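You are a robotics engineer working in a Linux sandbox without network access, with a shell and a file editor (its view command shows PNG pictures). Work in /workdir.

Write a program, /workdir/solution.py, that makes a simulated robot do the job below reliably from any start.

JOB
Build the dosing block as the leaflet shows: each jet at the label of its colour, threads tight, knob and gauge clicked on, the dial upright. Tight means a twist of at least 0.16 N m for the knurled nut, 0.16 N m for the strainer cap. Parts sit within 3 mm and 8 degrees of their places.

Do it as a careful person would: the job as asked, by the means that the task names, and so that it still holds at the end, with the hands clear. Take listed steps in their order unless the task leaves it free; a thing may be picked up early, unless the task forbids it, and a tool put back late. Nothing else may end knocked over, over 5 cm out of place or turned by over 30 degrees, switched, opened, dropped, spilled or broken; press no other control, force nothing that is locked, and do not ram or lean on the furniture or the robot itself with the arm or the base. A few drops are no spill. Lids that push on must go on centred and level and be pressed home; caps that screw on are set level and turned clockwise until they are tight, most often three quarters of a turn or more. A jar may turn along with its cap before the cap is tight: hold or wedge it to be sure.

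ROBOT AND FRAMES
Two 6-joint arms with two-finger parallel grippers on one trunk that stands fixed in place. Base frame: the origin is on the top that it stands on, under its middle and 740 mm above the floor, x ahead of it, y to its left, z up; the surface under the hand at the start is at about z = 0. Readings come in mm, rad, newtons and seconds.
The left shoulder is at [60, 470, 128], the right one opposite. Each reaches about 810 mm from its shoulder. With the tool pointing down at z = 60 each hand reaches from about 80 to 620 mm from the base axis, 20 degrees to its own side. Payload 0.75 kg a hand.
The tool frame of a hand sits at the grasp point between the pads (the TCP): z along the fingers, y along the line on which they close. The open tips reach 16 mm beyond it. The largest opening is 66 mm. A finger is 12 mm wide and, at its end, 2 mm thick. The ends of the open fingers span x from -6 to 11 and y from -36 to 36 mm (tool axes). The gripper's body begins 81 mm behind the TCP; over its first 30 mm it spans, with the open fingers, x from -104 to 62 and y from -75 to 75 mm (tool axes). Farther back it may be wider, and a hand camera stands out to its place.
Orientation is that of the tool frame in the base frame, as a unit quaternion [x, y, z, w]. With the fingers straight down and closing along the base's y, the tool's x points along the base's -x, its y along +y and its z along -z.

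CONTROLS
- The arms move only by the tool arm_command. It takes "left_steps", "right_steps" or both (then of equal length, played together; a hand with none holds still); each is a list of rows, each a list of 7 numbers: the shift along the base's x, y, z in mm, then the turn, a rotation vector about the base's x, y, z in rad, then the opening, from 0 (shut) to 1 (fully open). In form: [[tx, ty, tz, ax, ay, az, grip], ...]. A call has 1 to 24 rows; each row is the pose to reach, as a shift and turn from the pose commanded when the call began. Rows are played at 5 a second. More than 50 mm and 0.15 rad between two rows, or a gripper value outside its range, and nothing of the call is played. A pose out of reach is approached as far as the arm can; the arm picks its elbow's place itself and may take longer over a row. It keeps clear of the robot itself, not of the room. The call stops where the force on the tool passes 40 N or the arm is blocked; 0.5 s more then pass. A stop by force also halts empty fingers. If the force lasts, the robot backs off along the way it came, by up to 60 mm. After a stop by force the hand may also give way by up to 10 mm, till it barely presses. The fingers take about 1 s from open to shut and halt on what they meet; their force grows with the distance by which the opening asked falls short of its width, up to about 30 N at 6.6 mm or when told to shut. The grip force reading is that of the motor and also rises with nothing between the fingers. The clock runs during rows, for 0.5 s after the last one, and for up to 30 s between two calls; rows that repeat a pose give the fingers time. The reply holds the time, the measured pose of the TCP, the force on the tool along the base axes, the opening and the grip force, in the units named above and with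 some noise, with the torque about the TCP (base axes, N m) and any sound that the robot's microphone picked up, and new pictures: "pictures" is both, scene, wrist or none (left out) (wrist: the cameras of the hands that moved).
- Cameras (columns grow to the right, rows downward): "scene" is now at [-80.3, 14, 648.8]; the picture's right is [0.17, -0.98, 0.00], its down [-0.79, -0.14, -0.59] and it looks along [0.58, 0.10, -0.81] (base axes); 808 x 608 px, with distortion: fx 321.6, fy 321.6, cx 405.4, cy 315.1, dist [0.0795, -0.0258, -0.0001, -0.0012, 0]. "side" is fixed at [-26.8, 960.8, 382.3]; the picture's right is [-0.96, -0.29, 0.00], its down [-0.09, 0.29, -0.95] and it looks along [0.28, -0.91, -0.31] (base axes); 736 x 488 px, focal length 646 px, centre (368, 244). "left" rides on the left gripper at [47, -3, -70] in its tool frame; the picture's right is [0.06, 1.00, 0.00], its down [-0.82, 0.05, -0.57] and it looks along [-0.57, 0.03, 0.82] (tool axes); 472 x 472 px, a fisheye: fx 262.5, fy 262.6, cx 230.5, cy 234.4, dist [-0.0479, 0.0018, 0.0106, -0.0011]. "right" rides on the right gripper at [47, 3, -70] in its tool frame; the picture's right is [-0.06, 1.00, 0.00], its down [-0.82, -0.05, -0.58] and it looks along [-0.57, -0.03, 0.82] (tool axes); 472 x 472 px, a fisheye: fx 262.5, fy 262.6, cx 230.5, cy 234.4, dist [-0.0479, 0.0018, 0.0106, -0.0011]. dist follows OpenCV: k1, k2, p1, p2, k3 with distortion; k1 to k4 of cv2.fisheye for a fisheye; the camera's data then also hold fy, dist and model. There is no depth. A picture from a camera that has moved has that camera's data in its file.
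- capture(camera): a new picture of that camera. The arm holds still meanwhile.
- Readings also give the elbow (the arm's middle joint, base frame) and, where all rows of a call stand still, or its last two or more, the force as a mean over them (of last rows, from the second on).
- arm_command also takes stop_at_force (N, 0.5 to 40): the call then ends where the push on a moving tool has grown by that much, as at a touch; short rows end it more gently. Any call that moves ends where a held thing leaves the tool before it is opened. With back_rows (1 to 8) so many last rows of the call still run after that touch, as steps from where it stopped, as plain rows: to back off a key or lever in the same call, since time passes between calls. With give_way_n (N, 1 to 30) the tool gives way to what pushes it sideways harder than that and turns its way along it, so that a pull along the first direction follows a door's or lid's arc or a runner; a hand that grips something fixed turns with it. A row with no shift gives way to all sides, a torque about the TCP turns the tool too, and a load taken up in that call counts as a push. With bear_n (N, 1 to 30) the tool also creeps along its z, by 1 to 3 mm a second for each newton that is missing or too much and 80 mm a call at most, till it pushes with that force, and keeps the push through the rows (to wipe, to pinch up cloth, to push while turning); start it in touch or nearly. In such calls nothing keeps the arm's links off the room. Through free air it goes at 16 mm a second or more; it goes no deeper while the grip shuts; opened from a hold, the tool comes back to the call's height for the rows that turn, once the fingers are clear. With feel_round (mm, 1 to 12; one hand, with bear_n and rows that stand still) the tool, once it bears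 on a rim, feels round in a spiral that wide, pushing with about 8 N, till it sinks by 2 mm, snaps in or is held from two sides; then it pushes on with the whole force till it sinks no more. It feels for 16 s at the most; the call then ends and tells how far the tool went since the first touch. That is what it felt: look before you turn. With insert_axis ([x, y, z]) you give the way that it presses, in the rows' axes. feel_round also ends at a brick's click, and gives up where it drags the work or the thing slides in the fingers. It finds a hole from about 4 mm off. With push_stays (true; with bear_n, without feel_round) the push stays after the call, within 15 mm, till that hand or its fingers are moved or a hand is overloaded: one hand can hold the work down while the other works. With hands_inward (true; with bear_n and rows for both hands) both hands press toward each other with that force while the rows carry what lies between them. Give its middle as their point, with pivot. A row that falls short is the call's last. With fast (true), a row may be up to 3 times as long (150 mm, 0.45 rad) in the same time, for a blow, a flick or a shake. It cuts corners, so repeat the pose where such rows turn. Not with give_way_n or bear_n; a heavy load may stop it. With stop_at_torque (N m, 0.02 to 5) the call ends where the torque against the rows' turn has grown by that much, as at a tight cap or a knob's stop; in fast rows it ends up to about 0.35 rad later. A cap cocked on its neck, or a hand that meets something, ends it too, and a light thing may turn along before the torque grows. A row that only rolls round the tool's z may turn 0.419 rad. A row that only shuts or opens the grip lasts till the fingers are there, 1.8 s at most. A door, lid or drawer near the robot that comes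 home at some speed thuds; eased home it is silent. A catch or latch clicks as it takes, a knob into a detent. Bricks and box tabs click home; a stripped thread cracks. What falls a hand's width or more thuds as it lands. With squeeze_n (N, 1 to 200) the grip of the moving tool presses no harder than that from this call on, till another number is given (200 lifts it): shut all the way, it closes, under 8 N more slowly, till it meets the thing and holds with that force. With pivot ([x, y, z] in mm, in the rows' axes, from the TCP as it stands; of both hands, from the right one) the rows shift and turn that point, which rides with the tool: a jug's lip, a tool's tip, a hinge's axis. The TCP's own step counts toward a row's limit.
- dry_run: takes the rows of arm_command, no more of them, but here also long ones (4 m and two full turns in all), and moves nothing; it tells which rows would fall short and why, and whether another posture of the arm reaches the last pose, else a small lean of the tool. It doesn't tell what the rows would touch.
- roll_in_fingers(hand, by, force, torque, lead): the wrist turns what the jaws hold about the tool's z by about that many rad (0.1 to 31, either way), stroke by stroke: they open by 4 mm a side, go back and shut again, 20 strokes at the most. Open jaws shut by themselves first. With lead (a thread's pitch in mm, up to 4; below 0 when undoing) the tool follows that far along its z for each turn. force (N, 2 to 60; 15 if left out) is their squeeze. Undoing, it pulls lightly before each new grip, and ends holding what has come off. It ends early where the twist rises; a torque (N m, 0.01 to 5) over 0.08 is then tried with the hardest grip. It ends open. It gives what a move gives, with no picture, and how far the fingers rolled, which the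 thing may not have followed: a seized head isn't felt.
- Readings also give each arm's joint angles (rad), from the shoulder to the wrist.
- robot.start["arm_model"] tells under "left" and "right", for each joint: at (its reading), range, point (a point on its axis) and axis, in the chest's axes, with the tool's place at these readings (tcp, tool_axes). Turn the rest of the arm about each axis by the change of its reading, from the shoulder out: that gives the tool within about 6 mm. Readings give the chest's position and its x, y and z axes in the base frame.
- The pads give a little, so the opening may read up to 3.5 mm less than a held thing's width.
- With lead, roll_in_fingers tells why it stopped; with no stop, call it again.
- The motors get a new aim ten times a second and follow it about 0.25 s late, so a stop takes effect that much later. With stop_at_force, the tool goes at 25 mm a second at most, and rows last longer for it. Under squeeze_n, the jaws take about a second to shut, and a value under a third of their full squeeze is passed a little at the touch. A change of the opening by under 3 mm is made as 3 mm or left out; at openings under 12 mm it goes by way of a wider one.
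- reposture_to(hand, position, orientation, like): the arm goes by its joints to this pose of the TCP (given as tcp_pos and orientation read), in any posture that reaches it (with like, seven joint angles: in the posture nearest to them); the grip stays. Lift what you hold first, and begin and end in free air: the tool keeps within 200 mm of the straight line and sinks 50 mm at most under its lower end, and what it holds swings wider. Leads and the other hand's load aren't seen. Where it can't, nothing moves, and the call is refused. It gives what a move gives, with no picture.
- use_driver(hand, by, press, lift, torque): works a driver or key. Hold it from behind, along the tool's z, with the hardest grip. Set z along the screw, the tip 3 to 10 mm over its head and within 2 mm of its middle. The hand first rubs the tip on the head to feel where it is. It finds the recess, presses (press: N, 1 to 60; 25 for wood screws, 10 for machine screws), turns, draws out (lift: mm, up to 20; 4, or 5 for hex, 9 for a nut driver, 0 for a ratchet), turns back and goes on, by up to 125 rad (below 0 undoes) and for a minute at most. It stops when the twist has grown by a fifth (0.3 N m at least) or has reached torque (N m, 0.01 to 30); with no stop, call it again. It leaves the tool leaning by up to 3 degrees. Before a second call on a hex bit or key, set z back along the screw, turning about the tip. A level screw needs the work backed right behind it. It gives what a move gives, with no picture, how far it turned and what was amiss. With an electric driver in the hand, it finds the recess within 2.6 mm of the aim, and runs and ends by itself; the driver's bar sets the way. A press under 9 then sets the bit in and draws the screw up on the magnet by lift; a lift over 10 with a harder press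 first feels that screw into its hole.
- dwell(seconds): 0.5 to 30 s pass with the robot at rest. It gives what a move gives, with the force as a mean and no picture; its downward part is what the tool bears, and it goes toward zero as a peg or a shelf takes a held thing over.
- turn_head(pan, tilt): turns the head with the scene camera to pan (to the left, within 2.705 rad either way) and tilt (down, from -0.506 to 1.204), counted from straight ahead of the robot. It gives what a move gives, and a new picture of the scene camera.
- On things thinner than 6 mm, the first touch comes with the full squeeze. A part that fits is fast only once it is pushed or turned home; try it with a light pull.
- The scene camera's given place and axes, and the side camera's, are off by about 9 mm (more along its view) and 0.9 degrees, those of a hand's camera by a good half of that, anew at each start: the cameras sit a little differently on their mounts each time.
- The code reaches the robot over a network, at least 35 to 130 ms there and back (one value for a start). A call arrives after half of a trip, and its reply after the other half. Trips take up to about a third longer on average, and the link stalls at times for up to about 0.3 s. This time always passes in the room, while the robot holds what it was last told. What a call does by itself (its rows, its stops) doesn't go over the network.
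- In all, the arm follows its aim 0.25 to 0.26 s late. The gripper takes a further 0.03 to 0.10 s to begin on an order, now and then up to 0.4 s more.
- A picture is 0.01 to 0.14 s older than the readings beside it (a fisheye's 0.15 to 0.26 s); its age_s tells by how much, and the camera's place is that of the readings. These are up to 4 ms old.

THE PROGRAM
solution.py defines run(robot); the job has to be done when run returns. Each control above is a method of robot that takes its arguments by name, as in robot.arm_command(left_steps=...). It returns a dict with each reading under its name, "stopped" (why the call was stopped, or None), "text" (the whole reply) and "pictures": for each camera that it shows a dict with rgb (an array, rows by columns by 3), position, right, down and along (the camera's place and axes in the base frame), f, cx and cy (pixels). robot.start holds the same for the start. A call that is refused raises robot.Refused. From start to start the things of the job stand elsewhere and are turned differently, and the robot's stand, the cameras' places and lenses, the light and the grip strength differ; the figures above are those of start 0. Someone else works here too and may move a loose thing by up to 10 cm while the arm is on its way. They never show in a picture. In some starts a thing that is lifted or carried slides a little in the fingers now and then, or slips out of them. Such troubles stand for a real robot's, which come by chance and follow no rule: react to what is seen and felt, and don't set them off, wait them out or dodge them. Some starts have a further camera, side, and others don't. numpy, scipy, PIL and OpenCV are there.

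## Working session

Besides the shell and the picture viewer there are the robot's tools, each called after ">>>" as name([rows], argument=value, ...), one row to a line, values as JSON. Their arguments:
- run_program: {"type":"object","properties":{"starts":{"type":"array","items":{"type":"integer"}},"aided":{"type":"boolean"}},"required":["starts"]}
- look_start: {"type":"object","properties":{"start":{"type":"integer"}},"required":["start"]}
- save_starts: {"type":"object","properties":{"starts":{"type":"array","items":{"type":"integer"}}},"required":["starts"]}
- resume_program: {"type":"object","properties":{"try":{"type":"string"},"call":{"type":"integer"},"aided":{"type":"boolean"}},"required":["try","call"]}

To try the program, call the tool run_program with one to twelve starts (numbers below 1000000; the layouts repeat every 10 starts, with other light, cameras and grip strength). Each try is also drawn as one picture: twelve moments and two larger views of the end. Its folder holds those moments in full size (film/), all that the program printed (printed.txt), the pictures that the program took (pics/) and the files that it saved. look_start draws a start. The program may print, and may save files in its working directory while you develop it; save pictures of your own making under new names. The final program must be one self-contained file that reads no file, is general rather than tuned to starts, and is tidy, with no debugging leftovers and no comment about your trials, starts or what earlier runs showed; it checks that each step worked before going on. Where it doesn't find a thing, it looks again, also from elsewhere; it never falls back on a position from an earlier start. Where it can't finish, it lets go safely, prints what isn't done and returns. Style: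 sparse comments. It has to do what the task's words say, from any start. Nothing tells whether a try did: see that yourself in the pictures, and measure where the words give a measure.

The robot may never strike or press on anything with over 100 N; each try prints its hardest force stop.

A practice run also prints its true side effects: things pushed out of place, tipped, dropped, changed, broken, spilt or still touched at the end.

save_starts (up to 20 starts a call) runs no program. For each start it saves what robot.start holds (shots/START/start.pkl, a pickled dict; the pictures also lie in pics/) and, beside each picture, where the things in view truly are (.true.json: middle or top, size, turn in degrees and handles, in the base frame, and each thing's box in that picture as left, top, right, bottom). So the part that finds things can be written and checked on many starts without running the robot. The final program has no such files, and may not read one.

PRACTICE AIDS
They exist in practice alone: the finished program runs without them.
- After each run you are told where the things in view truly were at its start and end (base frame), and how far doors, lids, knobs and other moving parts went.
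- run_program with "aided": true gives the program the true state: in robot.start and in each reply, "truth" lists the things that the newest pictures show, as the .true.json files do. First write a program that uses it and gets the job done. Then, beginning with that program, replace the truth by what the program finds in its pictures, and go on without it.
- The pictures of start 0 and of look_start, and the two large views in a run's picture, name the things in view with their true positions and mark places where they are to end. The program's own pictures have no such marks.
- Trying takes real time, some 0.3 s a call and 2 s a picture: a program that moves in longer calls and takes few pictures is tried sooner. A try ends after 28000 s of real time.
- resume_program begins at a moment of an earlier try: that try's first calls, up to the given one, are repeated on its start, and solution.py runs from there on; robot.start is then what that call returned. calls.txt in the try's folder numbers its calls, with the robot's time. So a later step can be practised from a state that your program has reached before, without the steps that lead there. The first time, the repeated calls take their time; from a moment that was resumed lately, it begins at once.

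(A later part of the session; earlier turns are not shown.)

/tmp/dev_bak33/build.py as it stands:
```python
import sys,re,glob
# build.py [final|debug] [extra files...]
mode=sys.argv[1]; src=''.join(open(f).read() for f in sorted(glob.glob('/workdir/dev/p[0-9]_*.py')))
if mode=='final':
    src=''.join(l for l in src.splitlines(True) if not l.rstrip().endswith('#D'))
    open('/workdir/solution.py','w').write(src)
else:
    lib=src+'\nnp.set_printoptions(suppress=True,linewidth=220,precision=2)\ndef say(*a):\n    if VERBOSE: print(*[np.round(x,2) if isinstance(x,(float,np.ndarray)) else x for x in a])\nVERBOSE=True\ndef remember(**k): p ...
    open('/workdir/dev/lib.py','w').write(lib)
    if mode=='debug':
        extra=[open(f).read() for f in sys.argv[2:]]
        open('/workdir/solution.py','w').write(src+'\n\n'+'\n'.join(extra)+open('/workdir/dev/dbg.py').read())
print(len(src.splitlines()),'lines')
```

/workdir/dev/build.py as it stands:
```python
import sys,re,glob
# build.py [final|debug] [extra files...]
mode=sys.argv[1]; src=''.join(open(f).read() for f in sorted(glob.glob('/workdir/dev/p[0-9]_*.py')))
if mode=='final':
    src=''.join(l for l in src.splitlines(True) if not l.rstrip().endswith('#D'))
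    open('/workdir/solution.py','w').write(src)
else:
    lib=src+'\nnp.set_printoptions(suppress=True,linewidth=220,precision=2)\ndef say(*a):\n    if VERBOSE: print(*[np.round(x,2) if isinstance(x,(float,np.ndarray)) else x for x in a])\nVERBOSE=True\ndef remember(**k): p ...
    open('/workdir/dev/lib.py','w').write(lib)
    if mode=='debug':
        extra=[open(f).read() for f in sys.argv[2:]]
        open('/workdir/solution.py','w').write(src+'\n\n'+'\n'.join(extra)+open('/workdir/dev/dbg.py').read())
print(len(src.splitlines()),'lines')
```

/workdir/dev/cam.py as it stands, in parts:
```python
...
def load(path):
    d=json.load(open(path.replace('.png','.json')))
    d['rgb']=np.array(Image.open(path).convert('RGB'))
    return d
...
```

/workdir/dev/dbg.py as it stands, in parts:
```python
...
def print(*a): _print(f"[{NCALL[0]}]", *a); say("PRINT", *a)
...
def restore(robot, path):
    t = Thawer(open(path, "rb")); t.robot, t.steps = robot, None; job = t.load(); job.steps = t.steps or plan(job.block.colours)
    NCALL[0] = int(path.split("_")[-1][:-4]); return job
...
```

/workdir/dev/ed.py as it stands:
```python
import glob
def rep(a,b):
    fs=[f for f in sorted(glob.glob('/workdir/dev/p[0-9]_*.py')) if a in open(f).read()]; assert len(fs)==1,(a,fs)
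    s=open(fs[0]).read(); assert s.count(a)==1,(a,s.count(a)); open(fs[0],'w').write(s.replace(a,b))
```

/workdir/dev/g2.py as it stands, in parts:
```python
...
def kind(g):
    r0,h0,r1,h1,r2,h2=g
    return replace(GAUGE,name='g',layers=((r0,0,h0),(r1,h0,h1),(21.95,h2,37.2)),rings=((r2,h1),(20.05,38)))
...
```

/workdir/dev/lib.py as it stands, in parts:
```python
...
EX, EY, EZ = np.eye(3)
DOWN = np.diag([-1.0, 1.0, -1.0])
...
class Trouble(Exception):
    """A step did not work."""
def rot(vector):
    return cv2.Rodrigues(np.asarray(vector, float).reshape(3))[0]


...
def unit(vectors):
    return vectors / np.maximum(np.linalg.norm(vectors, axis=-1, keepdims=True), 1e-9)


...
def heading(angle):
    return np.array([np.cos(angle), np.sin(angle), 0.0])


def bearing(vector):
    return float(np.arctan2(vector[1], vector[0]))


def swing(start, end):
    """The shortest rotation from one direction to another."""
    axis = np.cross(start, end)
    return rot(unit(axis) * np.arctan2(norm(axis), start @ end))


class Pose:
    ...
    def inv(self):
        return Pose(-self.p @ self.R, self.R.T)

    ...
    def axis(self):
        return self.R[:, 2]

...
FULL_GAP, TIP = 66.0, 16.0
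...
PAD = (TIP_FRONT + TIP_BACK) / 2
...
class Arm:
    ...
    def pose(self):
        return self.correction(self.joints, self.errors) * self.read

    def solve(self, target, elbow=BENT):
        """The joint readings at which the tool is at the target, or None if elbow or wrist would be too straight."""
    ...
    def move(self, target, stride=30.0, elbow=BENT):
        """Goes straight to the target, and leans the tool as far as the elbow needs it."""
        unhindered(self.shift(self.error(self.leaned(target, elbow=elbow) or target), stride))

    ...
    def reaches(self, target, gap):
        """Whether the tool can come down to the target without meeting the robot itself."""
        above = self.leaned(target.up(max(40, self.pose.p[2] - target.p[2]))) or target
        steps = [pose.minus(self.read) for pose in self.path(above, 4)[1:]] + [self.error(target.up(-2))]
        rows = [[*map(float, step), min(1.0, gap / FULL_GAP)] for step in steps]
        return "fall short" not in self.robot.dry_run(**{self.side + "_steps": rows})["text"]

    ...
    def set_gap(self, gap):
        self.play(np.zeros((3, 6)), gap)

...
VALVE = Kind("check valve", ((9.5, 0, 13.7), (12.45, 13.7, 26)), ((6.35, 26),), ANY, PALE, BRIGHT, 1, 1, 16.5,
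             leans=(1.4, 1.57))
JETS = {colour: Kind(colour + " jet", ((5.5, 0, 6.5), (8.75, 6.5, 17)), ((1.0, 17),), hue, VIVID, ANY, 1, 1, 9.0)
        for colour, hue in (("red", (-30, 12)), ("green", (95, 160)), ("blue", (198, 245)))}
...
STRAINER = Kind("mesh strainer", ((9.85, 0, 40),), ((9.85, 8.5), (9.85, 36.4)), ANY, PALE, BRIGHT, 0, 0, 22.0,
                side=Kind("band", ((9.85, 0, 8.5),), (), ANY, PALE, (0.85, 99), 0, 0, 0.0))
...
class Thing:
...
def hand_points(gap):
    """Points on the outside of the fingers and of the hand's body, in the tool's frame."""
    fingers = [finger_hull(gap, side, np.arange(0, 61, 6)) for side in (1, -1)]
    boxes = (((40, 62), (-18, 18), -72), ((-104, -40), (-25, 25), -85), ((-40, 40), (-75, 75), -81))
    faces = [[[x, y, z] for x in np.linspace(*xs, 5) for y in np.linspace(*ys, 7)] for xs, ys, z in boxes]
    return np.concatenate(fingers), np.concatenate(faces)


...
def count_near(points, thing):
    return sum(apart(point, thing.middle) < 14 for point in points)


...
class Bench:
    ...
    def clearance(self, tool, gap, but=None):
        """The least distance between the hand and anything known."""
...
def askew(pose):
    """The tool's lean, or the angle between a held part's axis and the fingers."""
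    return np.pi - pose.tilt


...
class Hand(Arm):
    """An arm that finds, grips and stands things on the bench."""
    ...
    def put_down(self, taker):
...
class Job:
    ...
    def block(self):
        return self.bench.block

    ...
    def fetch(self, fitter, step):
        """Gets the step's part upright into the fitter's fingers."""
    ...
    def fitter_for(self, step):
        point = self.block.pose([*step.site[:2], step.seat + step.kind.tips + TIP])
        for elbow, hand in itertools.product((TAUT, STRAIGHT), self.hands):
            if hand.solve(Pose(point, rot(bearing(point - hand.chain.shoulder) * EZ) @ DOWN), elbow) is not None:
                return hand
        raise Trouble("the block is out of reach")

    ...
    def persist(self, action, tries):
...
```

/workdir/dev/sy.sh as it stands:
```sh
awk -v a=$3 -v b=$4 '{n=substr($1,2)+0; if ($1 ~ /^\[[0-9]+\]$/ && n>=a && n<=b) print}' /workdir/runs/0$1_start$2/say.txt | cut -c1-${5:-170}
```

```bash
cd /workdir/dev; export OMP_NUM_THREADS=1 OPENBLAS_NUM_THREADS=1; mkdir -p bak41; cp p?_*.py bak41/; python - <<'E'
from ed import rep
rep('''def grasps(thing, awkward):
    """Tool poses in which the fingers close on the thing's held layer."""
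''','''def endways(held):
    return abs(held.axis[1]) > 0.7


def span(kind, held):
    """The width between the fingers of a part that is held in this pose."""
    return kind.height if endways(held) else kind.width


def grasps(thing, awkward):
    """Tool poses in which the fingers close on the thing's held layer, or on its ends."""
''')
rep('''            yield Pose(middle - R @ [PAD, 0, TIP - min(8, room / np.cos(lean))], R)
''','''            yield Pose(middle - R @ [PAD, 0, TIP - min(8, room / np.cos(lean))], R)
    if abs(tilt - np.pi / 2) < 0.25 and kind in (VALVE, STRAINER, *JETS.values()):
        for turn, aside in itertools.product((np.pi / 2, -np.pi / 2), (0, 2, -2)):
            R = rot((bearing(thing.pose.axis) + turn) * EZ) @ DOWN
            yield Pose(thing.middle - R @ [PAD + aside, 0, TIP - kind.radius / 2], R)
''')
rep('''        fingers = tool(hand_points(thing.kind.width + 14)[0])
''','''        fingers = tool(hand_points(span(thing.kind, tool.inv() * thing.pose) + 14)[0])
''')
rep('''        kind, gap, joints = thing.kind, thing.kind.width + 14, self.solve(tool)
        if joints is None:
            return np.inf
        slant, room = askew(tool.inv() * thing.pose), self.bench.clearance(tool, gap, thing)
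''','''        kind, held, joints = thing.kind, tool.inv() * thing.pose, self.solve(tool)
        if joints is None:
            return np.inf
        slant, width = askew(held), span(kind, held)
        room = self.bench.clearance(tool, width + 14, thing)
''')
rep('''(slant - np.pi / 2) ** 2 + 5
        if 1.2 < thing.pose.tilt < 2.0:
''','''(slant - np.pi / 2) ** 2 + 5 + endways(held)
        if 1.2 < thing.pose.tilt < 2.0 and not endways(held):
''')
rep("hand_points(kind.width + 2)[0])\n            cost += 8","hand_points(width + 2)[0])\n            cost += 8")
rep("[hand_points(width)[0] for width in np.arange(kind.width + 2, gap + 3, 3)]","[hand_points(width + extra)[0] for extra in (2, 5, 8, 11, 14)]")
rep('''        kind = thing.kind
        self.set_gap(kind.width + (8 if count_near(self.bench.misses, thing) % 2 else 14))
''','''        kind, width = thing.kind, span(thing.kind, tool.inv() * thing.pose)
        self.set_gap(width + (8 if count_near(self.bench.misses, thing) % 2 else 14))
''')
rep("self.gap + kind.give - kind.width < 1.2","self.gap + kind.give - width < 1.2")
rep('''        self.load = Thing(kind, Pose([held.p[0], 0, held.p[2]], swing(held.axis, unit(held.axis * [1, 0, 1])) @ held.R))
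''','''        self.load = Thing(kind, Pose(R=swing(held.axis, unit(held.axis * ([0, 1, 0] if endways(held) else [1, 0, 1]))) @ held.R))
        self.load.pose.p = held.p * [1, 0, 1] - self.load.middle * [0, 1, 0]
''')
rep('''    def holds(self):
        return self.load is not None and self.gap > self.load.kind.width - 5
''','''    @property
    def width(self):
        return span(self.load.kind, self.load.pose)

    def holds(self):
        return self.load is not None and self.gap > self.width - 5
''')
rep('''        self.set_gap(thing.kind.width + max((13, 19, 25), key=lambda extra: min(
            extra / 2, self.bench.clearance(place, thing.kind.width + extra) + 1)))
''','''        self.set_gap(self.width + max((13, 19, 25), key=lambda extra: min(
            extra / 2, self.bench.clearance(place, self.width + extra) + 1)))
''')
rep("room = self.bench.clearance(tool, kind.width + 14)","room = self.bench.clearance(tool, self.width + 14)")
rep("self.reaches(goal * self.load.pose.inv(), kind.width + 14)","self.reaches(goal * self.load.pose.inv(), self.width + 14)")
E
ls /workdir/runs/041_start65/state*; cat > xe.py <<'E'
SAVE=True
LOUD=1
import itertools
_grasps=grasps
FORCE=[False]
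def grasps(thing,awkward):
    g=list(_grasps(thing,awkward)); e=[t for t in g if endways(t.inv()*thing.pose)]
    return e if FORCE[0] and e else g
def lay_by_rim(self,hand,step,rng):
    """Lets the part fall over in its tray."""
    pick0=Hand.pick
    def pick(h,thing,tool):
        pick0(h,thing,tool); Hand.pick=pick0
        for _ in range(40):
            t=Pose(h.pose.p+15*EZ,rot(heading(rng.uniform(0,6.3))*0.9)@h.pose.R)
            if h.solve(t) is not None and self.bench.clearance(t,66)>15: h.move(t); break
        print('DROP',thing.kind.name); h.set_gap(66); h.set_gap(0); FORCE[0]=True
        raise Trouble('slipped')
    Hand.pick=pick
    _pd=Hand.put_down
    def pd(h,taker):
        if endways(h.load.pose): print('ENDWAYS',h.gap); FORCE[0]=False
        _pd(h,taker)
    Hand.put_down=pd
    try: self.persist(lambda a:self.fetch(hand,step),5); print('RECOVERED'); hand.put_down(hand)
    except Trouble: print('LOST'); self.persist(self.withdraw,3)
    Hand.pick=pick0; Hand.put_down=_pd; FORCE[0]=False
def work(self):
    self.persist(self.prepare,4)
    rng=np.random.default_rng(int(abs(self.block.pose.p[0])*1000))
    for name in ('red','mesh','green'):
        step=[s for s in self.steps if name in s.kind.name][0]
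        lay_by_rim(self,self.fitter_for(step),step,rng)
    step=self.steps[0]
    self.bench.loose=[t for t in self.bench.loose]
    self.persist(self.withdraw,3)
Job.work=work
E
python build.py debug xe.py
```

```text
/workdir/runs/041_start65/state_147.pkl
/workdir/runs/041_start65/state_373.pkl
/workdir/runs/041_start65/state_628.pkl
/workdir/runs/041_start65/state_719.pkl
/workdir/runs/041_start65/state_78.pkl
/workdir/runs/041_start65/state_903.pkl
1928 lines
```

>>> run_program(starts=[60,63,66], aided=true)

```text
start 60: the program ran to its end; ended at 631 s after 458 calls; force stops 0; side effects: none; picture: runs/042_start60/film.png
truly, at the start (base frame, mm): dosing block middle [315.0, 105.0, 30.0], turned -166.0 degrees; check valve middle [405.0, 417.0, 17.0], turned -90.0 degrees; green jet middle [330.0, 293.0, 13.0], turned -90.0 degrees; hose tail middle [223.0, 487.0, 22.0], turned 121.0 degrees; check valve middle [405.0, 355.0, 17.0], turned -90.0 degrees; blue jet middle [292.0, 442.0, 13.0], turned 66.0 degrees; hose tail middle [161.0, 328.0, 22.0], turned 124.0 degrees; check valve middle [405.0, 293.0, 17.0], turned -90.0 degrees; red jet middle [318.0, 372.0, 13.0], turned 178.0 degrees; hose tail middle [170.0, 262.0, 22.0], turned 39.0 degrees; mesh strainer middle [330.0, -115.0, 24.0], turned -90.0 degrees; knurled nut middle [405.0, -107.0, 23.0], turned -90.0 degrees; knurled nut middle [405.0, -175.0, 23.0], turned -90.0 degrees; knurled nut middle [405.0, -243.0, 23.0], turned -90.0 degrees; strainer cap middle [337.0, -205.0, 26.0], turned -4.0 degrees; flow knob middle [227.0, -142.0, 15.0], turned 34.0 degrees
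truly, at the end (base frame, mm): dosing block middle [315.0, 105.0, 30.0], turned -166.0 degrees; check valve middle [403.0, 419.0, 17.0], turned -93.0 degrees; green jet middle [253.0, 295.0, 13.0], turned -14.0 degrees; hose tail middle [223.0, 487.0, 22.0], turned 121.0 degrees; check valve middle [405.0, 355.0, 17.0], turned -90.0 degrees; blue jet middle [292.0, 442.0, 13.0], turned 66.0 degrees; hose tail middle [161.0, 328.0, 22.0], turned 124.0 degrees; check valve middle [405.0, 293.0, 17.0], turned -90.0 degrees; red jet middle [114.0, 147.0, 9.0], turned -53.0 degrees; hose tail middle [170.0, 262.0, 22.0], turned 39.0 degrees; mesh strainer middle [164.0, -60.0, 20.0], turned -172.0 degrees; knurled nut middle [405.0, -107.0, 23.0], turned -90.0 degrees; knurled nut middle [405.0, -175.0, 23.0], turned -90.0 degrees; knurled nut middle [405.0, -243.0, 23.0], turned -90.0 degrees; strainer cap middle [337.0, -205.0, 26.0], turned -4.0 degrees; flow knob middle [227.0, -142.0, 15.0], turned 34.0 degrees
[70] DROP red jet
[72] attempt 1: slipped
[126] RECOVERED
[167] DROP mesh strainer
[169] attempt 1: slipped
[186] ENDWAYS 38.9
[296] RECOVERED
[342] DROP green jet
[344] attempt 1: slipped
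[360] ENDWAYS 15.8
[432] RECOVERED
[458] calls 458 real 393 cpu 77 sim 630.8

start 63: the program ran to its end; ended at 921 s after 685 calls; force stops 0; side effects: none; picture: runs/042_start63/film.png
truly, at the start (base frame, mm): dosing block middle [357.0, 150.0, 30.0], turned -85.0 degrees; check valve middle [405.0, 467.0, 17.0], turned -90.0 degrees; green jet middle [330.0, 343.0, 13.0], turned -90.0 degrees; hose tail middle [278.0, 457.0, 26.0], turned 103.0 degrees; check valve middle [405.0, 405.0, 17.0], turned -90.0 degrees; blue jet middle [330.0, 467.0, 13.0], turned -90.0 degrees; hose tail middle [176.0, 299.0, 22.0], turned 102.0 degrees; check valve middle [405.0, 343.0, 17.0], turned -90.0 degrees; red jet middle [327.0, 426.0, 13.0], turned -134.0 degrees; hose tail middle [287.0, 356.0, 26.0], turned 25.0 degrees; mesh strainer middle [330.0, -65.0, 24.0], turned -90.0 degrees; knurled nut middle [405.0, -57.0, 23.0], turned -90.0 degrees; knurled nut middle [405.0, -125.0, 23.0], turned -90.0 degrees; knurled nut middle [405.0, -193.0, 23.0], turned -90.0 degrees; strainer cap middle [345.0, -254.0, 22.0], turned 130.0 degrees; flow knob middle [173.0, -22.0, 11.0], turned 9.0 degrees
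truly, at the end (base frame, mm): dosing block middle [357.0, 150.0, 30.0], turned -85.0 degrees; check valve middle [406.0, 466.0, 17.0], turned -90.0 degrees; green jet middle [124.0, 218.0, 9.0], turned -81.0 degrees; hose tail middle [279.0, 456.0, 26.0], turned 103.0 degrees; check valve middle [406.0, 404.0, 17.0], turned -90.0 degrees; blue jet middle [331.0, 466.0, 13.0], turned -90.0 degrees; hose tail middle [176.0, 299.0, 22.0], turned 102.0 degrees; check valve middle [297.0, 348.0, 17.0], turned -75.0 degrees; red jet middle [151.0, 79.0, 9.0], turned 42.0 degrees; hose tail middle [211.0, 181.0, 22.0], turned -20.0 degrees; mesh strainer middle [89.0, 144.0, 20.0], turned 129.0 degrees; knurled nut middle [265.0, -64.0, 23.0], turned -75.0 degrees; knurled nut middle [227.0, 48.0, 19.0], turned -76.0 degrees; knurled nut middle [405.0, -193.0, 23.0], turned -90.0 degrees; strainer cap middle [345.0, -254.0, 22.0], turned 130.0 degrees; flow knob middle [173.0, -22.0, 11.0], turned 9.0 degrees
[70] DROP red jet
[72] attempt 1: slipped
[131] ENDWAYS 15.8
[206] RECOVERED
[243] DROP mesh strainer
[245] attempt 1: slipped
[341] ENDWAYS 38.8
[434] RECOVERED
[474] DROP green jet
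[476] attempt 1: slipped
[546] attempt 2: the fingers did not close cleanly on the green jet
[561] attempt 3: the fingers did not close cleanly on the green jet
[576] attempt 4: the fingers did not close cleanly on the green jet
[590] ENDWAYS 15.8
[659] RECOVERED
[685] calls 685 real 584 cpu 118 sim 921.3

start 66: the program ran to its end; ended at 756 s after 576 calls; force stops 0; side effects: none; picture: runs/042_start66/film.png
truly, at the start (base frame, mm): dosing block middle [273.0, 91.0, 30.0], turned 177.0 degrees; check valve middle [405.0, 417.0, 17.0], turned -90.0 degrees; green jet middle [330.0, 293.0, 13.0], turned -90.0 degrees; hose tail middle [271.0, 383.0, 26.0], turned -166.0 degrees; check valve middle [405.0, 355.0, 17.0], turned -90.0 degrees; blue jet middle [277.0, 481.0, 9.0], turned 145.0 degrees; hose tail middle [180.0, 309.0, 22.0], turned -112.0 degrees; check valve middle [405.0, 293.0, 17.0], turned -90.0 degrees; red jet middle [310.0, 356.0, 13.0], turned 167.0 degrees; hose tail middle [232.0, 292.0, 26.0], turned -143.0 degrees; mesh strainer middle [330.0, -115.0, 24.0], turned -90.0 degrees; knurled nut middle [405.0, -107.0, 23.0], turned -90.0 degrees; knurled nut middle [405.0, -175.0, 23.0], turned -90.0 degrees; knurled nut middle [405.0, -243.0, 23.0], turned -90.0 degrees; strainer cap middle [330.0, -225.0, 26.0], turned -90.0 degrees; flow knob middle [163.0, -161.0, 11.0], turned 164.0 degrees
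truly, at the end (base frame, mm): dosing block middle [273.0, 91.0, 30.0], turned 177.0 degrees; check valve middle [405.0, 417.0, 17.0], turned -90.0 degrees; green jet middle [313.0, 346.0, 13.0], turned -31.0 degrees; hose tail middle [123.0, 240.0, 22.0], turned 134.0 degrees; check valve middle [405.0, 355.0, 17.0], turned -90.0 degrees; blue jet middle [277.0, 481.0, 9.0], turned 145.0 degrees; hose tail middle [180.0, 309.0, 22.0], turned -112.0 degrees; check valve middle [405.0, 293.0, 17.0], turned -90.0 degrees; red jet middle [84.0, 134.0, 9.0], turned -61.0 degrees; hose tail middle [232.0, 292.0, 26.0], turned -143.0 degrees; mesh strainer middle [104.0, -106.0, 20.0], turned -62.0 degrees; knurled nut middle [406.0, -102.0, 23.0], turned -91.0 degrees; knurled nut middle [158.0, -50.0, 19.0], turned -60.0 degrees; knurled nut middle [403.0, -238.0, 23.0], turned -91.0 degrees; strainer cap middle [329.0, -218.0, 26.0], turned -91.0 degrees; flow knob middle [163.0, -161.0, 11.0], turned 164.0 degrees
[73] DROP red jet
[75] attempt 1: slipped
[93] ENDWAYS 15.8
[172] RECOVERED
[216] DROP mesh strainer
[218] attempt 1: slipped
[280] ENDWAYS 38.7
[376] RECOVERED
[412] DROP green jet
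[414] attempt 1: slipped
[477] ENDWAYS 15.8
[550] RECOVERED
[576] calls 576 real 479 cpu 99 sim 756.2
```

```bash
cd /workdir/dev; export OMP_NUM_THREADS=1 OPENBLAS_NUM_THREADS=1; sh sy.sh 42 63 530 592 130 | grep -v observed; cat > xr.py <<'E'
SAVE=False
LOUD=1
def run(robot):
    job=restore(robot,"/workdir/runs/041_start65/state_628.pkl")
    job.bench.misses.clear()
    step=[s for s in job.steps if 'red' in s.kind.name][0]; hand=job.fitter_for(step)
    job.persist(lambda a:job.fetch(hand,step),6); print('GOT',hand.gap); hand.put_down(hand)
E
python build.py debug xr.py; python - <<'E'
from lg import *
L=load(42,'63'); P=[r for r in L if 530<=r['n']<=595 and r['pictures']]
print([r['n'] for r in P])
t=[cv2.resize(r['pictures'][r['side']]['rgb'][70:290,120:340],(240,240),interpolation=cv2.INTER_CUBIC) for r in P[:6]]
cv2.imwrite('/tmp/a.png',np.hstack(t)[:,:,::-1])
E
```

```text
[530] seen green jet [406.12 313.18  11.13] 91.98 0.74 47.73
[536] seen green jet [405.84 314.47  11.73] 88.14 0.64 44.42
[546] gripped 31.3 [ 5.75  7.43 17.51] short 5.6
[546] PRINT attempt 2: the fingers did not close cleanly on the green jet
[551] seen green jet [406.74 313.94  11.92] 85.52 0.8 41.2
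[561] gripped 25.8 [ 6.13  8.42 17.4 ] short 5.19
[561] PRINT attempt 3: the fingers did not close cleanly on the green jet
[567] seen green jet [404.42 314.09  10.99] 84.93 0.76 43.79
[576] gripped 31.3 [ 6.06  7.37 18.4 ] short 6.02
[576] PRINT attempt 4: the fingers did not close cleanly on the green jet
[582] seen green jet [408.89 316.07  12.38] 83.46 0.73 39.13
[589] gripped 15.8 [ 5.78  9.   13.15] short 0.6
[590] PRINT ENDWAYS 15.8
[592] spot [138.21 223.16   9.74] [-0.97 -0.26  0.  ] 0.04
1928 lines
[535, 550, 566, 581, 595]
```

View /tmp/a.png

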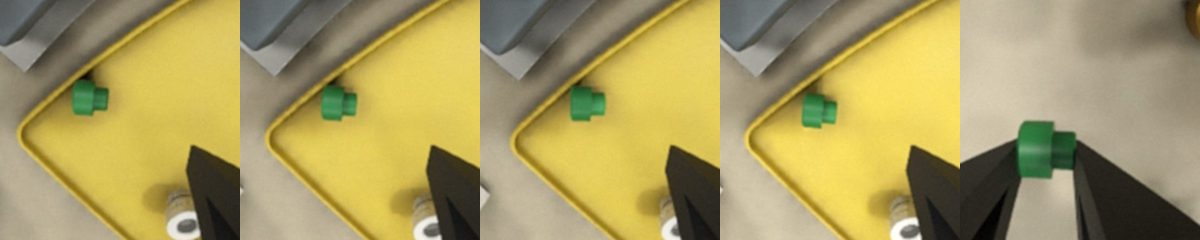

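>>> resume_program(try="041_start65", call=628, aided=true)

```text
start 65: the program ran to its end; ended at 1209 s after 111 calls; force stops 0; side effects: dose bowl on the floor; picture: runs/043_start65/film.png
truly, at the start (base frame, mm): dosing block middle [331.0, 98.0, 30.0], turned -173.0 degrees; check valve middle [404.0, 466.0, 17.0], turned -90.0 degrees; green jet middle [328.0, 343.0, 13.0], turned -90.0 degrees; hose tail middle [254.0, 482.0, 26.0], turned 21.0 degrees; check valve middle [404.0, 404.0, 17.0], turned -91.0 degrees; blue jet middle [330.0, 486.0, 13.0], turned -172.0 degrees; hose tail middle [165.0, 349.0, 22.0], turned 52.0 degrees; check valve middle [403.0, 342.0, 17.0], turned -91.0 degrees; red jet middle [292.0, 398.0, 13.0], turned 37.0 degrees; hose tail middle [248.0, 400.0, 26.0], turned -24.0 degrees; mesh strainer middle [330.0, -65.0, 24.0], turned -90.0 degrees; knurled nut middle [405.0, -57.0, 23.0], turned -90.0 degrees; knurled nut middle [405.0, -125.0, 23.0], turned -90.0 degrees; knurled nut middle [405.0, -193.0, 23.0], turned -90.0 degrees; strainer cap middle [289.0, -262.0, 22.0], turned 105.0 degrees; flow knob middle [175.0, -97.0, 11.0], turned 57.0 degrees
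truly, at the end (base frame, mm): dosing block middle [331.0, 98.0, 30.0], turned -173.0 degrees; check valve middle [395.0, 465.0, 17.0], turned -90.0 degrees; green jet middle [241.0, 227.0, 9.0], turned -150.0 degrees; hose tail middle [245.0, 481.0, 26.0], turned 21.0 degrees; check valve middle [395.0, 404.0, 17.0], turned -90.0 degrees; blue jet middle [326.0, 486.0, 13.0], turned -172.0 degrees; hose tail middle [165.0, 349.0, 22.0], turned 52.0 degrees; check valve middle [394.0, 342.0, 17.0], turned -90.0 degrees; red jet middle [328.0, 240.0, 9.0], turned -164.0 degrees; hose tail middle [142.0, 114.0, 22.0], turned 141.0 degrees; mesh strainer middle [330.0, -65.0, 24.0], turned -90.0 degrees; knurled nut middle [405.0, -57.0, 23.0], turned -90.0 degrees; knurled nut middle [405.0, -125.0, 23.0], turned -90.0 degrees; knurled nut middle [399.0, -207.0, 23.0], turned -88.0 degrees; strainer cap middle [-408.0, -29.0, -718.0], turned 33.0 degrees; flow knob middle [155.0, -35.0, 11.0], turned 5.0 degrees
[715] GOT 16.5
[739] calls 739 real 65 cpu 14 sim 1208.7
```

```bash
cd /workdir/dev; ls -lt | head -20; wc -l p1_vision.py p2_arm.py p3_parts.py p4_job.py; cat build.py
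```

```text
total 728
-rw-r--r-- 1 agent agent 94405 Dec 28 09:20 lib.py
-rw-r--r-- 1 agent agent   307 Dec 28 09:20 xr.py
-rw-r--r-- 1 agent agent  1492 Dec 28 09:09 xe.py
-rw-r--r-- 1 agent agent 44452 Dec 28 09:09 p4_job.py
drwxr-xr-x 2 agent agent  4096 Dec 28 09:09 bak41
-rw-r--r-- 1 agent agent   143 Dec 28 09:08 sy.sh
-rw-r--r-- 1 agent agent 17555 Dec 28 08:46 p2_arm.py
-rw-r--r-- 1 agent agent 16904 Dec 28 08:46 p3_parts.py
-rw-r--r-- 1 agent agent  1259 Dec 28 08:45 rim.py
drwxr-xr-x 2 agent agent  4096 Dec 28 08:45 bak40
-rw-r--r-- 1 agent agent   893 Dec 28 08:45 se.py
-rw-r--r-- 1 agent agent   876 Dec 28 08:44 gw.py
-rw-r--r-- 1 agent agent   761 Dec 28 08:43 pit.py
-rw-r--r-- 1 agent agent   764 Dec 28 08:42 cs.py
-rw-r--r-- 1 agent agent  1147 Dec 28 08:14 pd.py
-rw-r--r-- 1 agent agent   806 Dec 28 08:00 xf.py
-rw-r--r-- 1 agent agent   739 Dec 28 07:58 s18.py
-rw-r--r-- 1 agent agent   602 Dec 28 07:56 s17.py
-rw-r--r-- 1 agent agent   835 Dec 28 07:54 s16.py
  378 p1_vision.py
  364 p2_arm.py
  311 p3_parts.py
  875 p4_job.py
 1928 total
import sys,re,glob
# build.py [final|debug] [extra files...]
mode=sys.argv[1]; src=''.join(open(f).read() for f in sorted(glob.glob('/workdir/dev/p[0-9]_*.py')))
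if mode=='final':
    src=''.join(l for l in src.splitlines(True) if not l.rstrip().endswith('#D'))
    open('/workdir/solution.py','w').write(src)
else:
    lib=src+'\nnp.set_printoptions(suppress=True,linewidth=220,precision=2)\ndef say(*a):\n    if VERBOSE: print(*[np.round(x,2) if isinstance(x,(float,np.ndarray)) else x for x in a])\nVERBOSE=True\ndef remember(**k): pass\n'
    open('/workdir/dev/lib.py','w').write(lib)
    if mode=='debug':
        extra=[open(f).read() for f in sys.argv[2:]]
        open('/workdir/solution.py','w').write(src+'\n\n'+'\n'.join(extra)+open('/workdir/dev/dbg.py').read())
print(len(src.splitlines()),'lines')
```

```bash
cd /workdir/dev; python build.py final; python lint.py; cat p1_vision.py
```

```text
1893 lines
once: []
unused in grasp_for {'held'}
unused in inspect {'held'}
unused in work {None}
long lines []
['open']
"""Builds the dosing block: valves, jets, hose tails, nuts, strainer, cap, gauge, knob.

Each arm first calibrates itself with its hand camera on the block. All parts are then
found, gripped, set and checked by fitting their outlines to the pictures.
Lengths are in mm, angles in rad.
"""
import copy
import functools
import itertools
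from dataclasses import dataclass

import cv2
import numpy as np
from scipy.optimize import least_squares
from scipy.spatial.transform import Rotation

EX, EY, EZ = np.eye(3)
DOWN = np.diag([-1.0, 1.0, -1.0])
SPINS = np.arange(24) * np.pi / 12


class Trouble(Exception):
    """A step did not work."""


def rot(vector):
    return cv2.Rodrigues(np.asarray(vector, float).reshape(3))[0]


def rotvec(matrix):
    return Rotation.from_matrix(matrix).as_rotvec()


def norm(vector):
    return float(np.linalg.norm(vector))


def apart(one, other):
    return norm((one - other)[:2])


def unit(vectors):
    return vectors / np.maximum(np.linalg.norm(vectors, axis=-1, keepdims=True), 1e-9)


def wrap(angle):
    return (angle + np.pi) % (2 * np.pi) - np.pi


def cheapest(options):
    return min(options, key=lambda option: option[0], default=(np.inf, None))


def heading(angle):
    return np.array([np.cos(angle), np.sin(angle), 0.0])


def bearing(vector):
    return float(np.arctan2(vector[1], vector[0]))


def swing(start, end):
    """The shortest rotation from one direction to another."""
    axis = np.cross(start, end)
    return rot(unit(axis) * np.arctan2(norm(axis), start @ end))


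class Pose:
    def __init__(self, p=(0, 0, 0), R=np.eye(3)):
        self.p, self.R = np.array(p, float), np.array(R, float)

    def __mul__(self, other):
        return Pose(self(other.p), self.R @ other.R)

    def __call__(self, points):
        return np.asarray(points, float) @ self.R.T + self.p

    def inv(self):
        return Pose(-self.p @ self.R, self.R.T)

    def up(self, height):
        return Pose(self.p + height * EZ, self.R)

    def minus(self, other):
        return np.r_[self.p - other.p, rotvec(self.R @ other.R.T)]

    def plus(self, step):
        return Pose(self.p + step[:3], rot(step[3:]) @ self.R)

    @property
    def axis(self):
        return self.R[:, 2]

    @property
    def tilt(self):
        return float(np.arccos(np.clip(self.R[2, 2], -1, 1)))


def about(centre, step):
    """A shift with a turn about the given point."""
    R = rot(step[3:])
    return Pose(centre + step[:3] - R @ centre, R)


# ---------------------------------------------------------------- pictures

def sample(image, uv):
    flat = np.nan_to_num(uv.reshape(-1, 2), nan=-9).clip(-9, 9999).astype(np.float32)
    count = len(flat)
    flat = np.resize(flat, (count // 256 + 1, 256, 2))
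    values = cv2.remap(image, flat, None, cv2.INTER_LINEAR)
    return values.reshape(-1, *image.shape[2:])[:count].reshape(uv.shape[:-1] + image.shape[2:])


def edge_directions(rgb, faint):
    """Each pixel's direction of change as a doubled angle, of length near one at a clear edge."""
    dy, dx = np.gradient(np.log(rgb + 20), axis=(0, 1))
    slope = ((dx + 1j * dy) ** 2).sum(-1)
    return slope / (abs(slope) + faint)


class View:
    """A picture with its lens, its place, and a mask of what is not hidden by the hand."""

    def __init__(self, picture, gain=np.ones(3)):
        self.pose = Pose(picture["position"], np.array([picture[k] for k in ("right", "down", "along")]).T)
        self.focal = np.array([picture["f"], picture.get("fy", picture["f"])])
        self.middle = np.array([picture["cx"], picture["cy"]])
        self.dist = list(picture.get("dist", [0] * 5))
        self.fisheye = picture.get("model") == "fisheye"
        self.rgb = cv2.GaussianBlur(picture["rgb"].astype(np.float32), (0, 0), 0.7) * np.float32(gain)
        self.free = np.zeros(self.rgb.shape[:2], np.float32)
        self.free[4:-4, 4:-4] = 1
        if self.fisheye:
            v, u = np.indices(self.free.shape)
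            self.free *= np.hypot(u - self.middle[0], v - self.middle[1]) < 0.97 * self.focal[0]
        top = self.free[:len(self.free) // 2] > 0
        self.level = float(np.median(self.rgb[:len(top)][top].mean(1)))
        slopes = edge_directions(self.rgb, 0.002)
        self.slopes = cv2.GaussianBlur(np.dstack([slopes.real, slopes.imag]).astype(np.float32), (0, 0), 1.2)

    def at(self, pose):
        view = copy.copy(self)
        view.pose = pose
        return view

    def project(self, points):
        x, y, z = np.moveaxis((points - self.pose.p) @ self.pose.R, -1, 0)
        k = self.dist
        if self.fisheye:
            r = np.maximum(np.hypot(x, y), 1e-9)
            t = np.minimum(np.arctan2(r, z), 1.6)
            scale = t * np.polyval([k[3], k[2], k[1], k[0], 1], t * t) / r
            x, y = x * scale, y * scale
        else:
            x, y = x / np.maximum(z, 1), y / np.maximum(z, 1)
            r2 = np.minimum(x * x + y * y, 2.5)
            scale = np.polyval([k[4], k[1], k[0], 1], r2)
            x, y = (x * scale + 2 * k[2] * x * y + k[3] * (r2 + 2 * x * x),
                    y * scale + 2 * k[3] * x * y + k[2] * (r2 + 2 * y * y))
        return np.stack([x, y], -1) * self.focal + self.middle

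    def colours(self, points):
        return sample(self.rgb, self.project(points))

    def sees(self, points):
        return sample(self.free, self.project(points)) > 0.9

    def scale(self, point):
        """Pixels to a millimetre at that point."""
        return self.focal[0] / norm(point - self.pose.p)


def grid(centre, half, step, turn=0.0):
    line = np.arange(-half, half + step / 2, step)
    return centre + line[None, :, None] * heading(turn) + line[:, None, None] * heading(turn + np.pi / 2)


def chroma(rgb):
    return rgb / (rgb.sum(-1, keepdims=True) + 15)


# ---------------------------------------------------------------- outlines

class Edges:
    """Points on a model's edges: place, direction, outward side, and the change of colour
    that is expected on going outward (zero where it isn't known)."""

    def __init__(self, points, along, outward, tone=(0, 0, 0)):
        self.data = np.stack(np.broadcast_arrays(points, along, outward, np.array(tone, float)), 1)

    @staticmethod
    def of(data):
        return Edges(*data.transpose(1, 0, 2))

    @staticmethod
    def join(parts):
        return Edges.of(np.concatenate([part.data for part in parts]))

    @property
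    def points(self):
        return self.data[:, 0]

    def only(self, keep):
        return Edges.of(self.data[keep])

    def moved(self, pose):
        return Edges(pose(self.points), self.data[:, 1] @ pose.R.T, self.data[:, 2] @ pose.R.T, self.data[:, 3])


def circle(centre, radius, tone=(0, 0, 0), count=28):
    a = np.arange(count) * 2 * np.pi / count
    out = np.c_[np.cos(a), np.sin(a), 0 * a]
    return Edges(centre + radius * out, np.cross(EZ, out), out, tone)


def line(start, end, outward, count, tone=(0, 0, 0)):
    start, end = np.array(start, float), np.array(end, float)
    t = (np.arange(count)[:, None] + 1) / (count + 1)
    return Edges(start + t * (end - start), unit(end - start), np.array(outward, float), tone)


def rectangle(centre, half, step, tone=(0, 0, 0)):
    sides = []
    for sign, (a, b) in itertools.product((1, -1), ((0, 1), (1, 0))):
        out, along = sign * np.eye(3)[a], np.eye(3)[b] * half[b]
        middle = centre + out * half[a]
        sides.append(line(middle - along, middle + along, out, max(3, int(2 * half[b] / step)), tone))
    return Edges.join(sides)


def hidden(points, eye, pose, layers, margin=0.0):
    """Which points lie behind a stack of cylinders (radius, bottom, top)."""
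    inverse = pose.inv()
    points, eye = inverse(points), inverse(eye)
    ray = eye - points
    rise = np.where(abs(ray[:, 2]) < 1e-6, 1e-6, ray[:, 2])
    nearest = -(points[:, :2] * ray[:, :2]).sum(1) / np.maximum((ray[:, :2] ** 2).sum(1), 1e-9)
    result = np.zeros(len(points), bool)
    for radius, bottom, top in layers:
        ends = np.sort([(z - points[:, 2]) / rise for z in (bottom - margin, top + margin)], 0)
        first, last = np.maximum(ends[0], 0), np.minimum(ends[1], 1)
        t = np.clip(nearest, first, last)[:, None]
        result |= (first < last) & (np.linalg.norm((points + t * ray)[:, :2], axis=1) < radius + margin)
    return result


@dataclass
class Match:
    motion: Pose
    score: float
    seen: float
    info: np.ndarray


def trace(view, edges, reach):
    """Looks across each edge point for the edge in the picture."""
    points, along, outward, tone = edges.data.transpose(1, 0, 2)
    uv = view.project(points)
    normal = unit(view.project(points + 0.1 * along) - uv)[:, ::-1] * [1, -1]
    normal *= np.where(((view.project(points + 0.1 * outward) - uv) * normal).sum(1) < 0, -1, 1)[:, None]
    steps = np.arange(-reach - 1, reach + 1.01, 0.25)
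    profile = sample(view.rgb, uv[:, None] + normal[:, None] * steps[:, None])
    level = (profile[:, 6:] + profile[:, :-6]).mean(2, keepdims=True) / 2
    change = (profile[:, 6:] - profile[:, :-6]) * np.sqrt(140 / (level + 20))
    steps = steps[3:-3]
    strength = np.where(tone.any(1)[:, None], (change * tone[:, None]).sum(2), np.linalg.norm(change, axis=2) / 1.7)
    peak = np.zeros(strength.shape, bool)
    peak[:, 1:-1] = (strength[:, 1:-1] >= strength[:, 2:]) & (strength[:, 1:-1] > strength[:, :-2])
    merit = np.sqrt(strength.clip(0)) * peak * np.exp(-0.5 * (steps / reach) ** 2)
    best, rows = merit.argmax(1).clip(1, len(steps) - 2), np.arange(len(uv))
    a, b, c = (strength[rows, best + k] for k in (-1, 0, 1))
    offset = steps[best] + 0.125 * np.clip((a - c) / np.minimum(a - 2 * b + c, -1e-6), -1, 1)
    found = uv + normal * offset[:, None]
    return found, normal, (merit[rows, best] > 0) & (b > 7) & (sample(view.free, found) > 0.9)


def align(view, edges, centre, spread, reaches):
    """Moves a model rigidly till its edges lie on the picture's. The spread is the expected
    size of the shift and of the turn about the centre."""
    scale = np.diag(np.array(spread, float))
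    x, info, score = np.zeros(6), np.eye(6), 0.0
    shown = edges
    for reach in reaches:
        shown = edges.only(view.sees(about(centre, scale @ x)(edges.points)))
        if len(shown.points) < 8:
            return Match(Pose(), 0.0, 0.0, np.zeros((6, 6)))
        found, normal, good = trace(view, shown.moved(about(centre, scale @ x)), reach)

        def misfit(x):
            return ((view.project(about(centre, scale @ x)(shown.points)) - found) * normal).sum(1)

        error = misfit(x)
        slope = np.array([misfit(x + 1e-3 * e) - error for e in np.eye(6)]).T / 1e-3
        start = x
        for width in (reach / 2, reach / 3, reach / 5, reach / 5):
            weight = good / (1 + ((error + slope @ (x - start)) / width) ** 2) / max(0.8, reach / 4) ** 2
            info = slope.T @ (slope * weight[:, None])
            x = np.linalg.solve(info + np.eye(6), slope.T @ (weight * (slope @ start - error)))
        score = float(np.mean(good & (abs(misfit(x)) < 0.9)))
    inverse = np.linalg.pinv(scale)
    return Match(about(centre, scale @ x), score, len(shown.points) / len(edges.points), inverse.T @ info @ inverse)


# ---------------------------------------------------------------- the block

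LABEL_TONES = {"green": (0.5, -0.6, 0.1), "blue": (0.6, 0.1, -0.7), "red": (-0.7, 0.35, 0.35)}
LIGHTER = np.full(3, 1 / 3)
OFF_BRASS = (-0.7, -0.2, 0.3)
BLOCK_TINT = np.array([0.88, 1.0, 1.09])
PITCH, ROW, DECK = 75.0, 36.0, 33.0
PORTS = [np.array([k * PITCH, ROW, DECK + 27.0]) for k in (-1, 0, 1)]
STRAINER_PORT = np.array([-PITCH, -ROW, DECK + 16.7])
SPINDLE = np.array([0.0, -ROW, DECK + 5.6])
SOCKET = np.array([PITCH, -ROW, DECK + 12.6])
LABELS = [np.array([k * PITCH, 4.0, DECK]) for k in (-1, 0, 1)]
BOSSES = [(Pose(p), [(r, DECK - p[2], h)]) for p, r, h in
          [*((p, 14.5, 0) for p in PORTS), (STRAINER_PORT, 14.5, 0), (SOCKET, 10.7, 0), (SPINDLE, 11, 0)]]
BOSSES.append((Pose(SPINDLE), [(4, 0, 12)]))


class Block:
    def __init__(self, pose, colours):
        self.pose, self.colours = pose, colours
        parts = [rectangle(p, (31, 7.2), 4, LABEL_TONES[c]) for p, c in zip(LABELS, colours)]
        for port in (*PORTS, STRAINER_PORT):
            parts += [circle(port, 10.5, LIGHTER), circle(port, 14.5, -LIGHTER)]
        parts += [circle(SOCKET, 5.6, (0.7, 0.3, -0.2), 16), circle(SOCKET, 10.7, OFF_BRASS),
                  circle(SPINDLE, 11.0, OFF_BRASS), rectangle((DECK - 2.1) * EZ, (111.9, 65.8), 6)]
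        self.edges = Edges.join(parts)

    def outline(self, view, things=()):
        edges = self.edges.moved(self.pose)
        covered = np.zeros(len(edges.points), bool)
        for pose, layers in BOSSES:
            covered |= hidden(edges.points, view.pose.p, self.pose * pose, layers, -0.4)
        for thing in things:
            covered |= hidden(edges.points, view.pose.p, thing.pose, thing.kind.layers, 1.5)
        return edges.only(~covered)

    def white_balance(self, view):
        points = self.pose([[x, y, DECK] for x in (-45, -38, -30, 30, 38, 45) for y in (-50, -35, -20, 25, 40, 55)])
        grey = np.median(view.colours(points[view.sees(points)]), 0) / BLOCK_TINT
        return grey.mean() / grey


def label_rows(view, centre, half):
    """The likeliest places for a row of three labels, as blocks facing either way."""
    step, found = 2.0, []
    for turn in np.arange(0, np.pi, np.pi / 40):
        points = grid(np.r_[centre[:2], DECK], half + 110, step, turn)
        r, g, b = np.moveaxis(chroma(view.colours(points)) * view.sees(points)[..., None], -1, 0)
        maps = {}
        for colour, tint in (("green", g - (r + b) / 2), ("blue", b - (r + g) / 2), ("red", r - (g + b) / 2)):
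            bar = cv2.blur(tint, (27, 5))
            maps[colour] = (bar - np.maximum(np.roll(bar, 8, 0), np.roll(bar, -8, 0))).clip(0, 0.15) + 0.004
        for colours in itertools.permutations(maps):
            merit = np.prod([np.roll(maps[c], -int(k * PITCH / step), 1) for k, c in zip((-1, 0, 1), colours)], 0)
            merit = cv2.GaussianBlur(merit, (0, 0), 1)[55:-55, 55:-55]
            at = np.unravel_index(merit.argmax(), merit.shape)
            found.append((merit[at], points[55:-55, 55:-55][at], turn, colours))
    _, middle, turn, colours = max(found, key=lambda entry: entry[0])
    poses = [Pose(middle, rot(angle * EZ)) * Pose(-LABELS[1]) for angle in (turn, turn + np.pi)]
    return [Block(poses[0], colours), Block(poses[1], colours[::-1])]


def find_block(view, centre, half, things=(), colours=None):
    """The block as this picture shows it, and how well it matches."""
    results = []
    for block in label_rows(view, centre, half):
        if colours in (None, block.colours):
            sharp = view.scale(block.pose.p)
            reaches = [max(1.5, mm * sharp) for mm in (9, 9, 7, 5, 3, 2, 1.2, 1.2)]
            tilt = 0.06 if view.fisheye else 0.015
            match = align(view, block.outline(view, things), block.pose.p, (8, 8, 10, tilt, tilt, 0.06), reaches)
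            block.pose = match.motion * block.pose
            results.append((match.score * min(1, match.seen / 0.3), block))
    return max(results, key=lambda entry: entry[0], default=(0.0, None))
```

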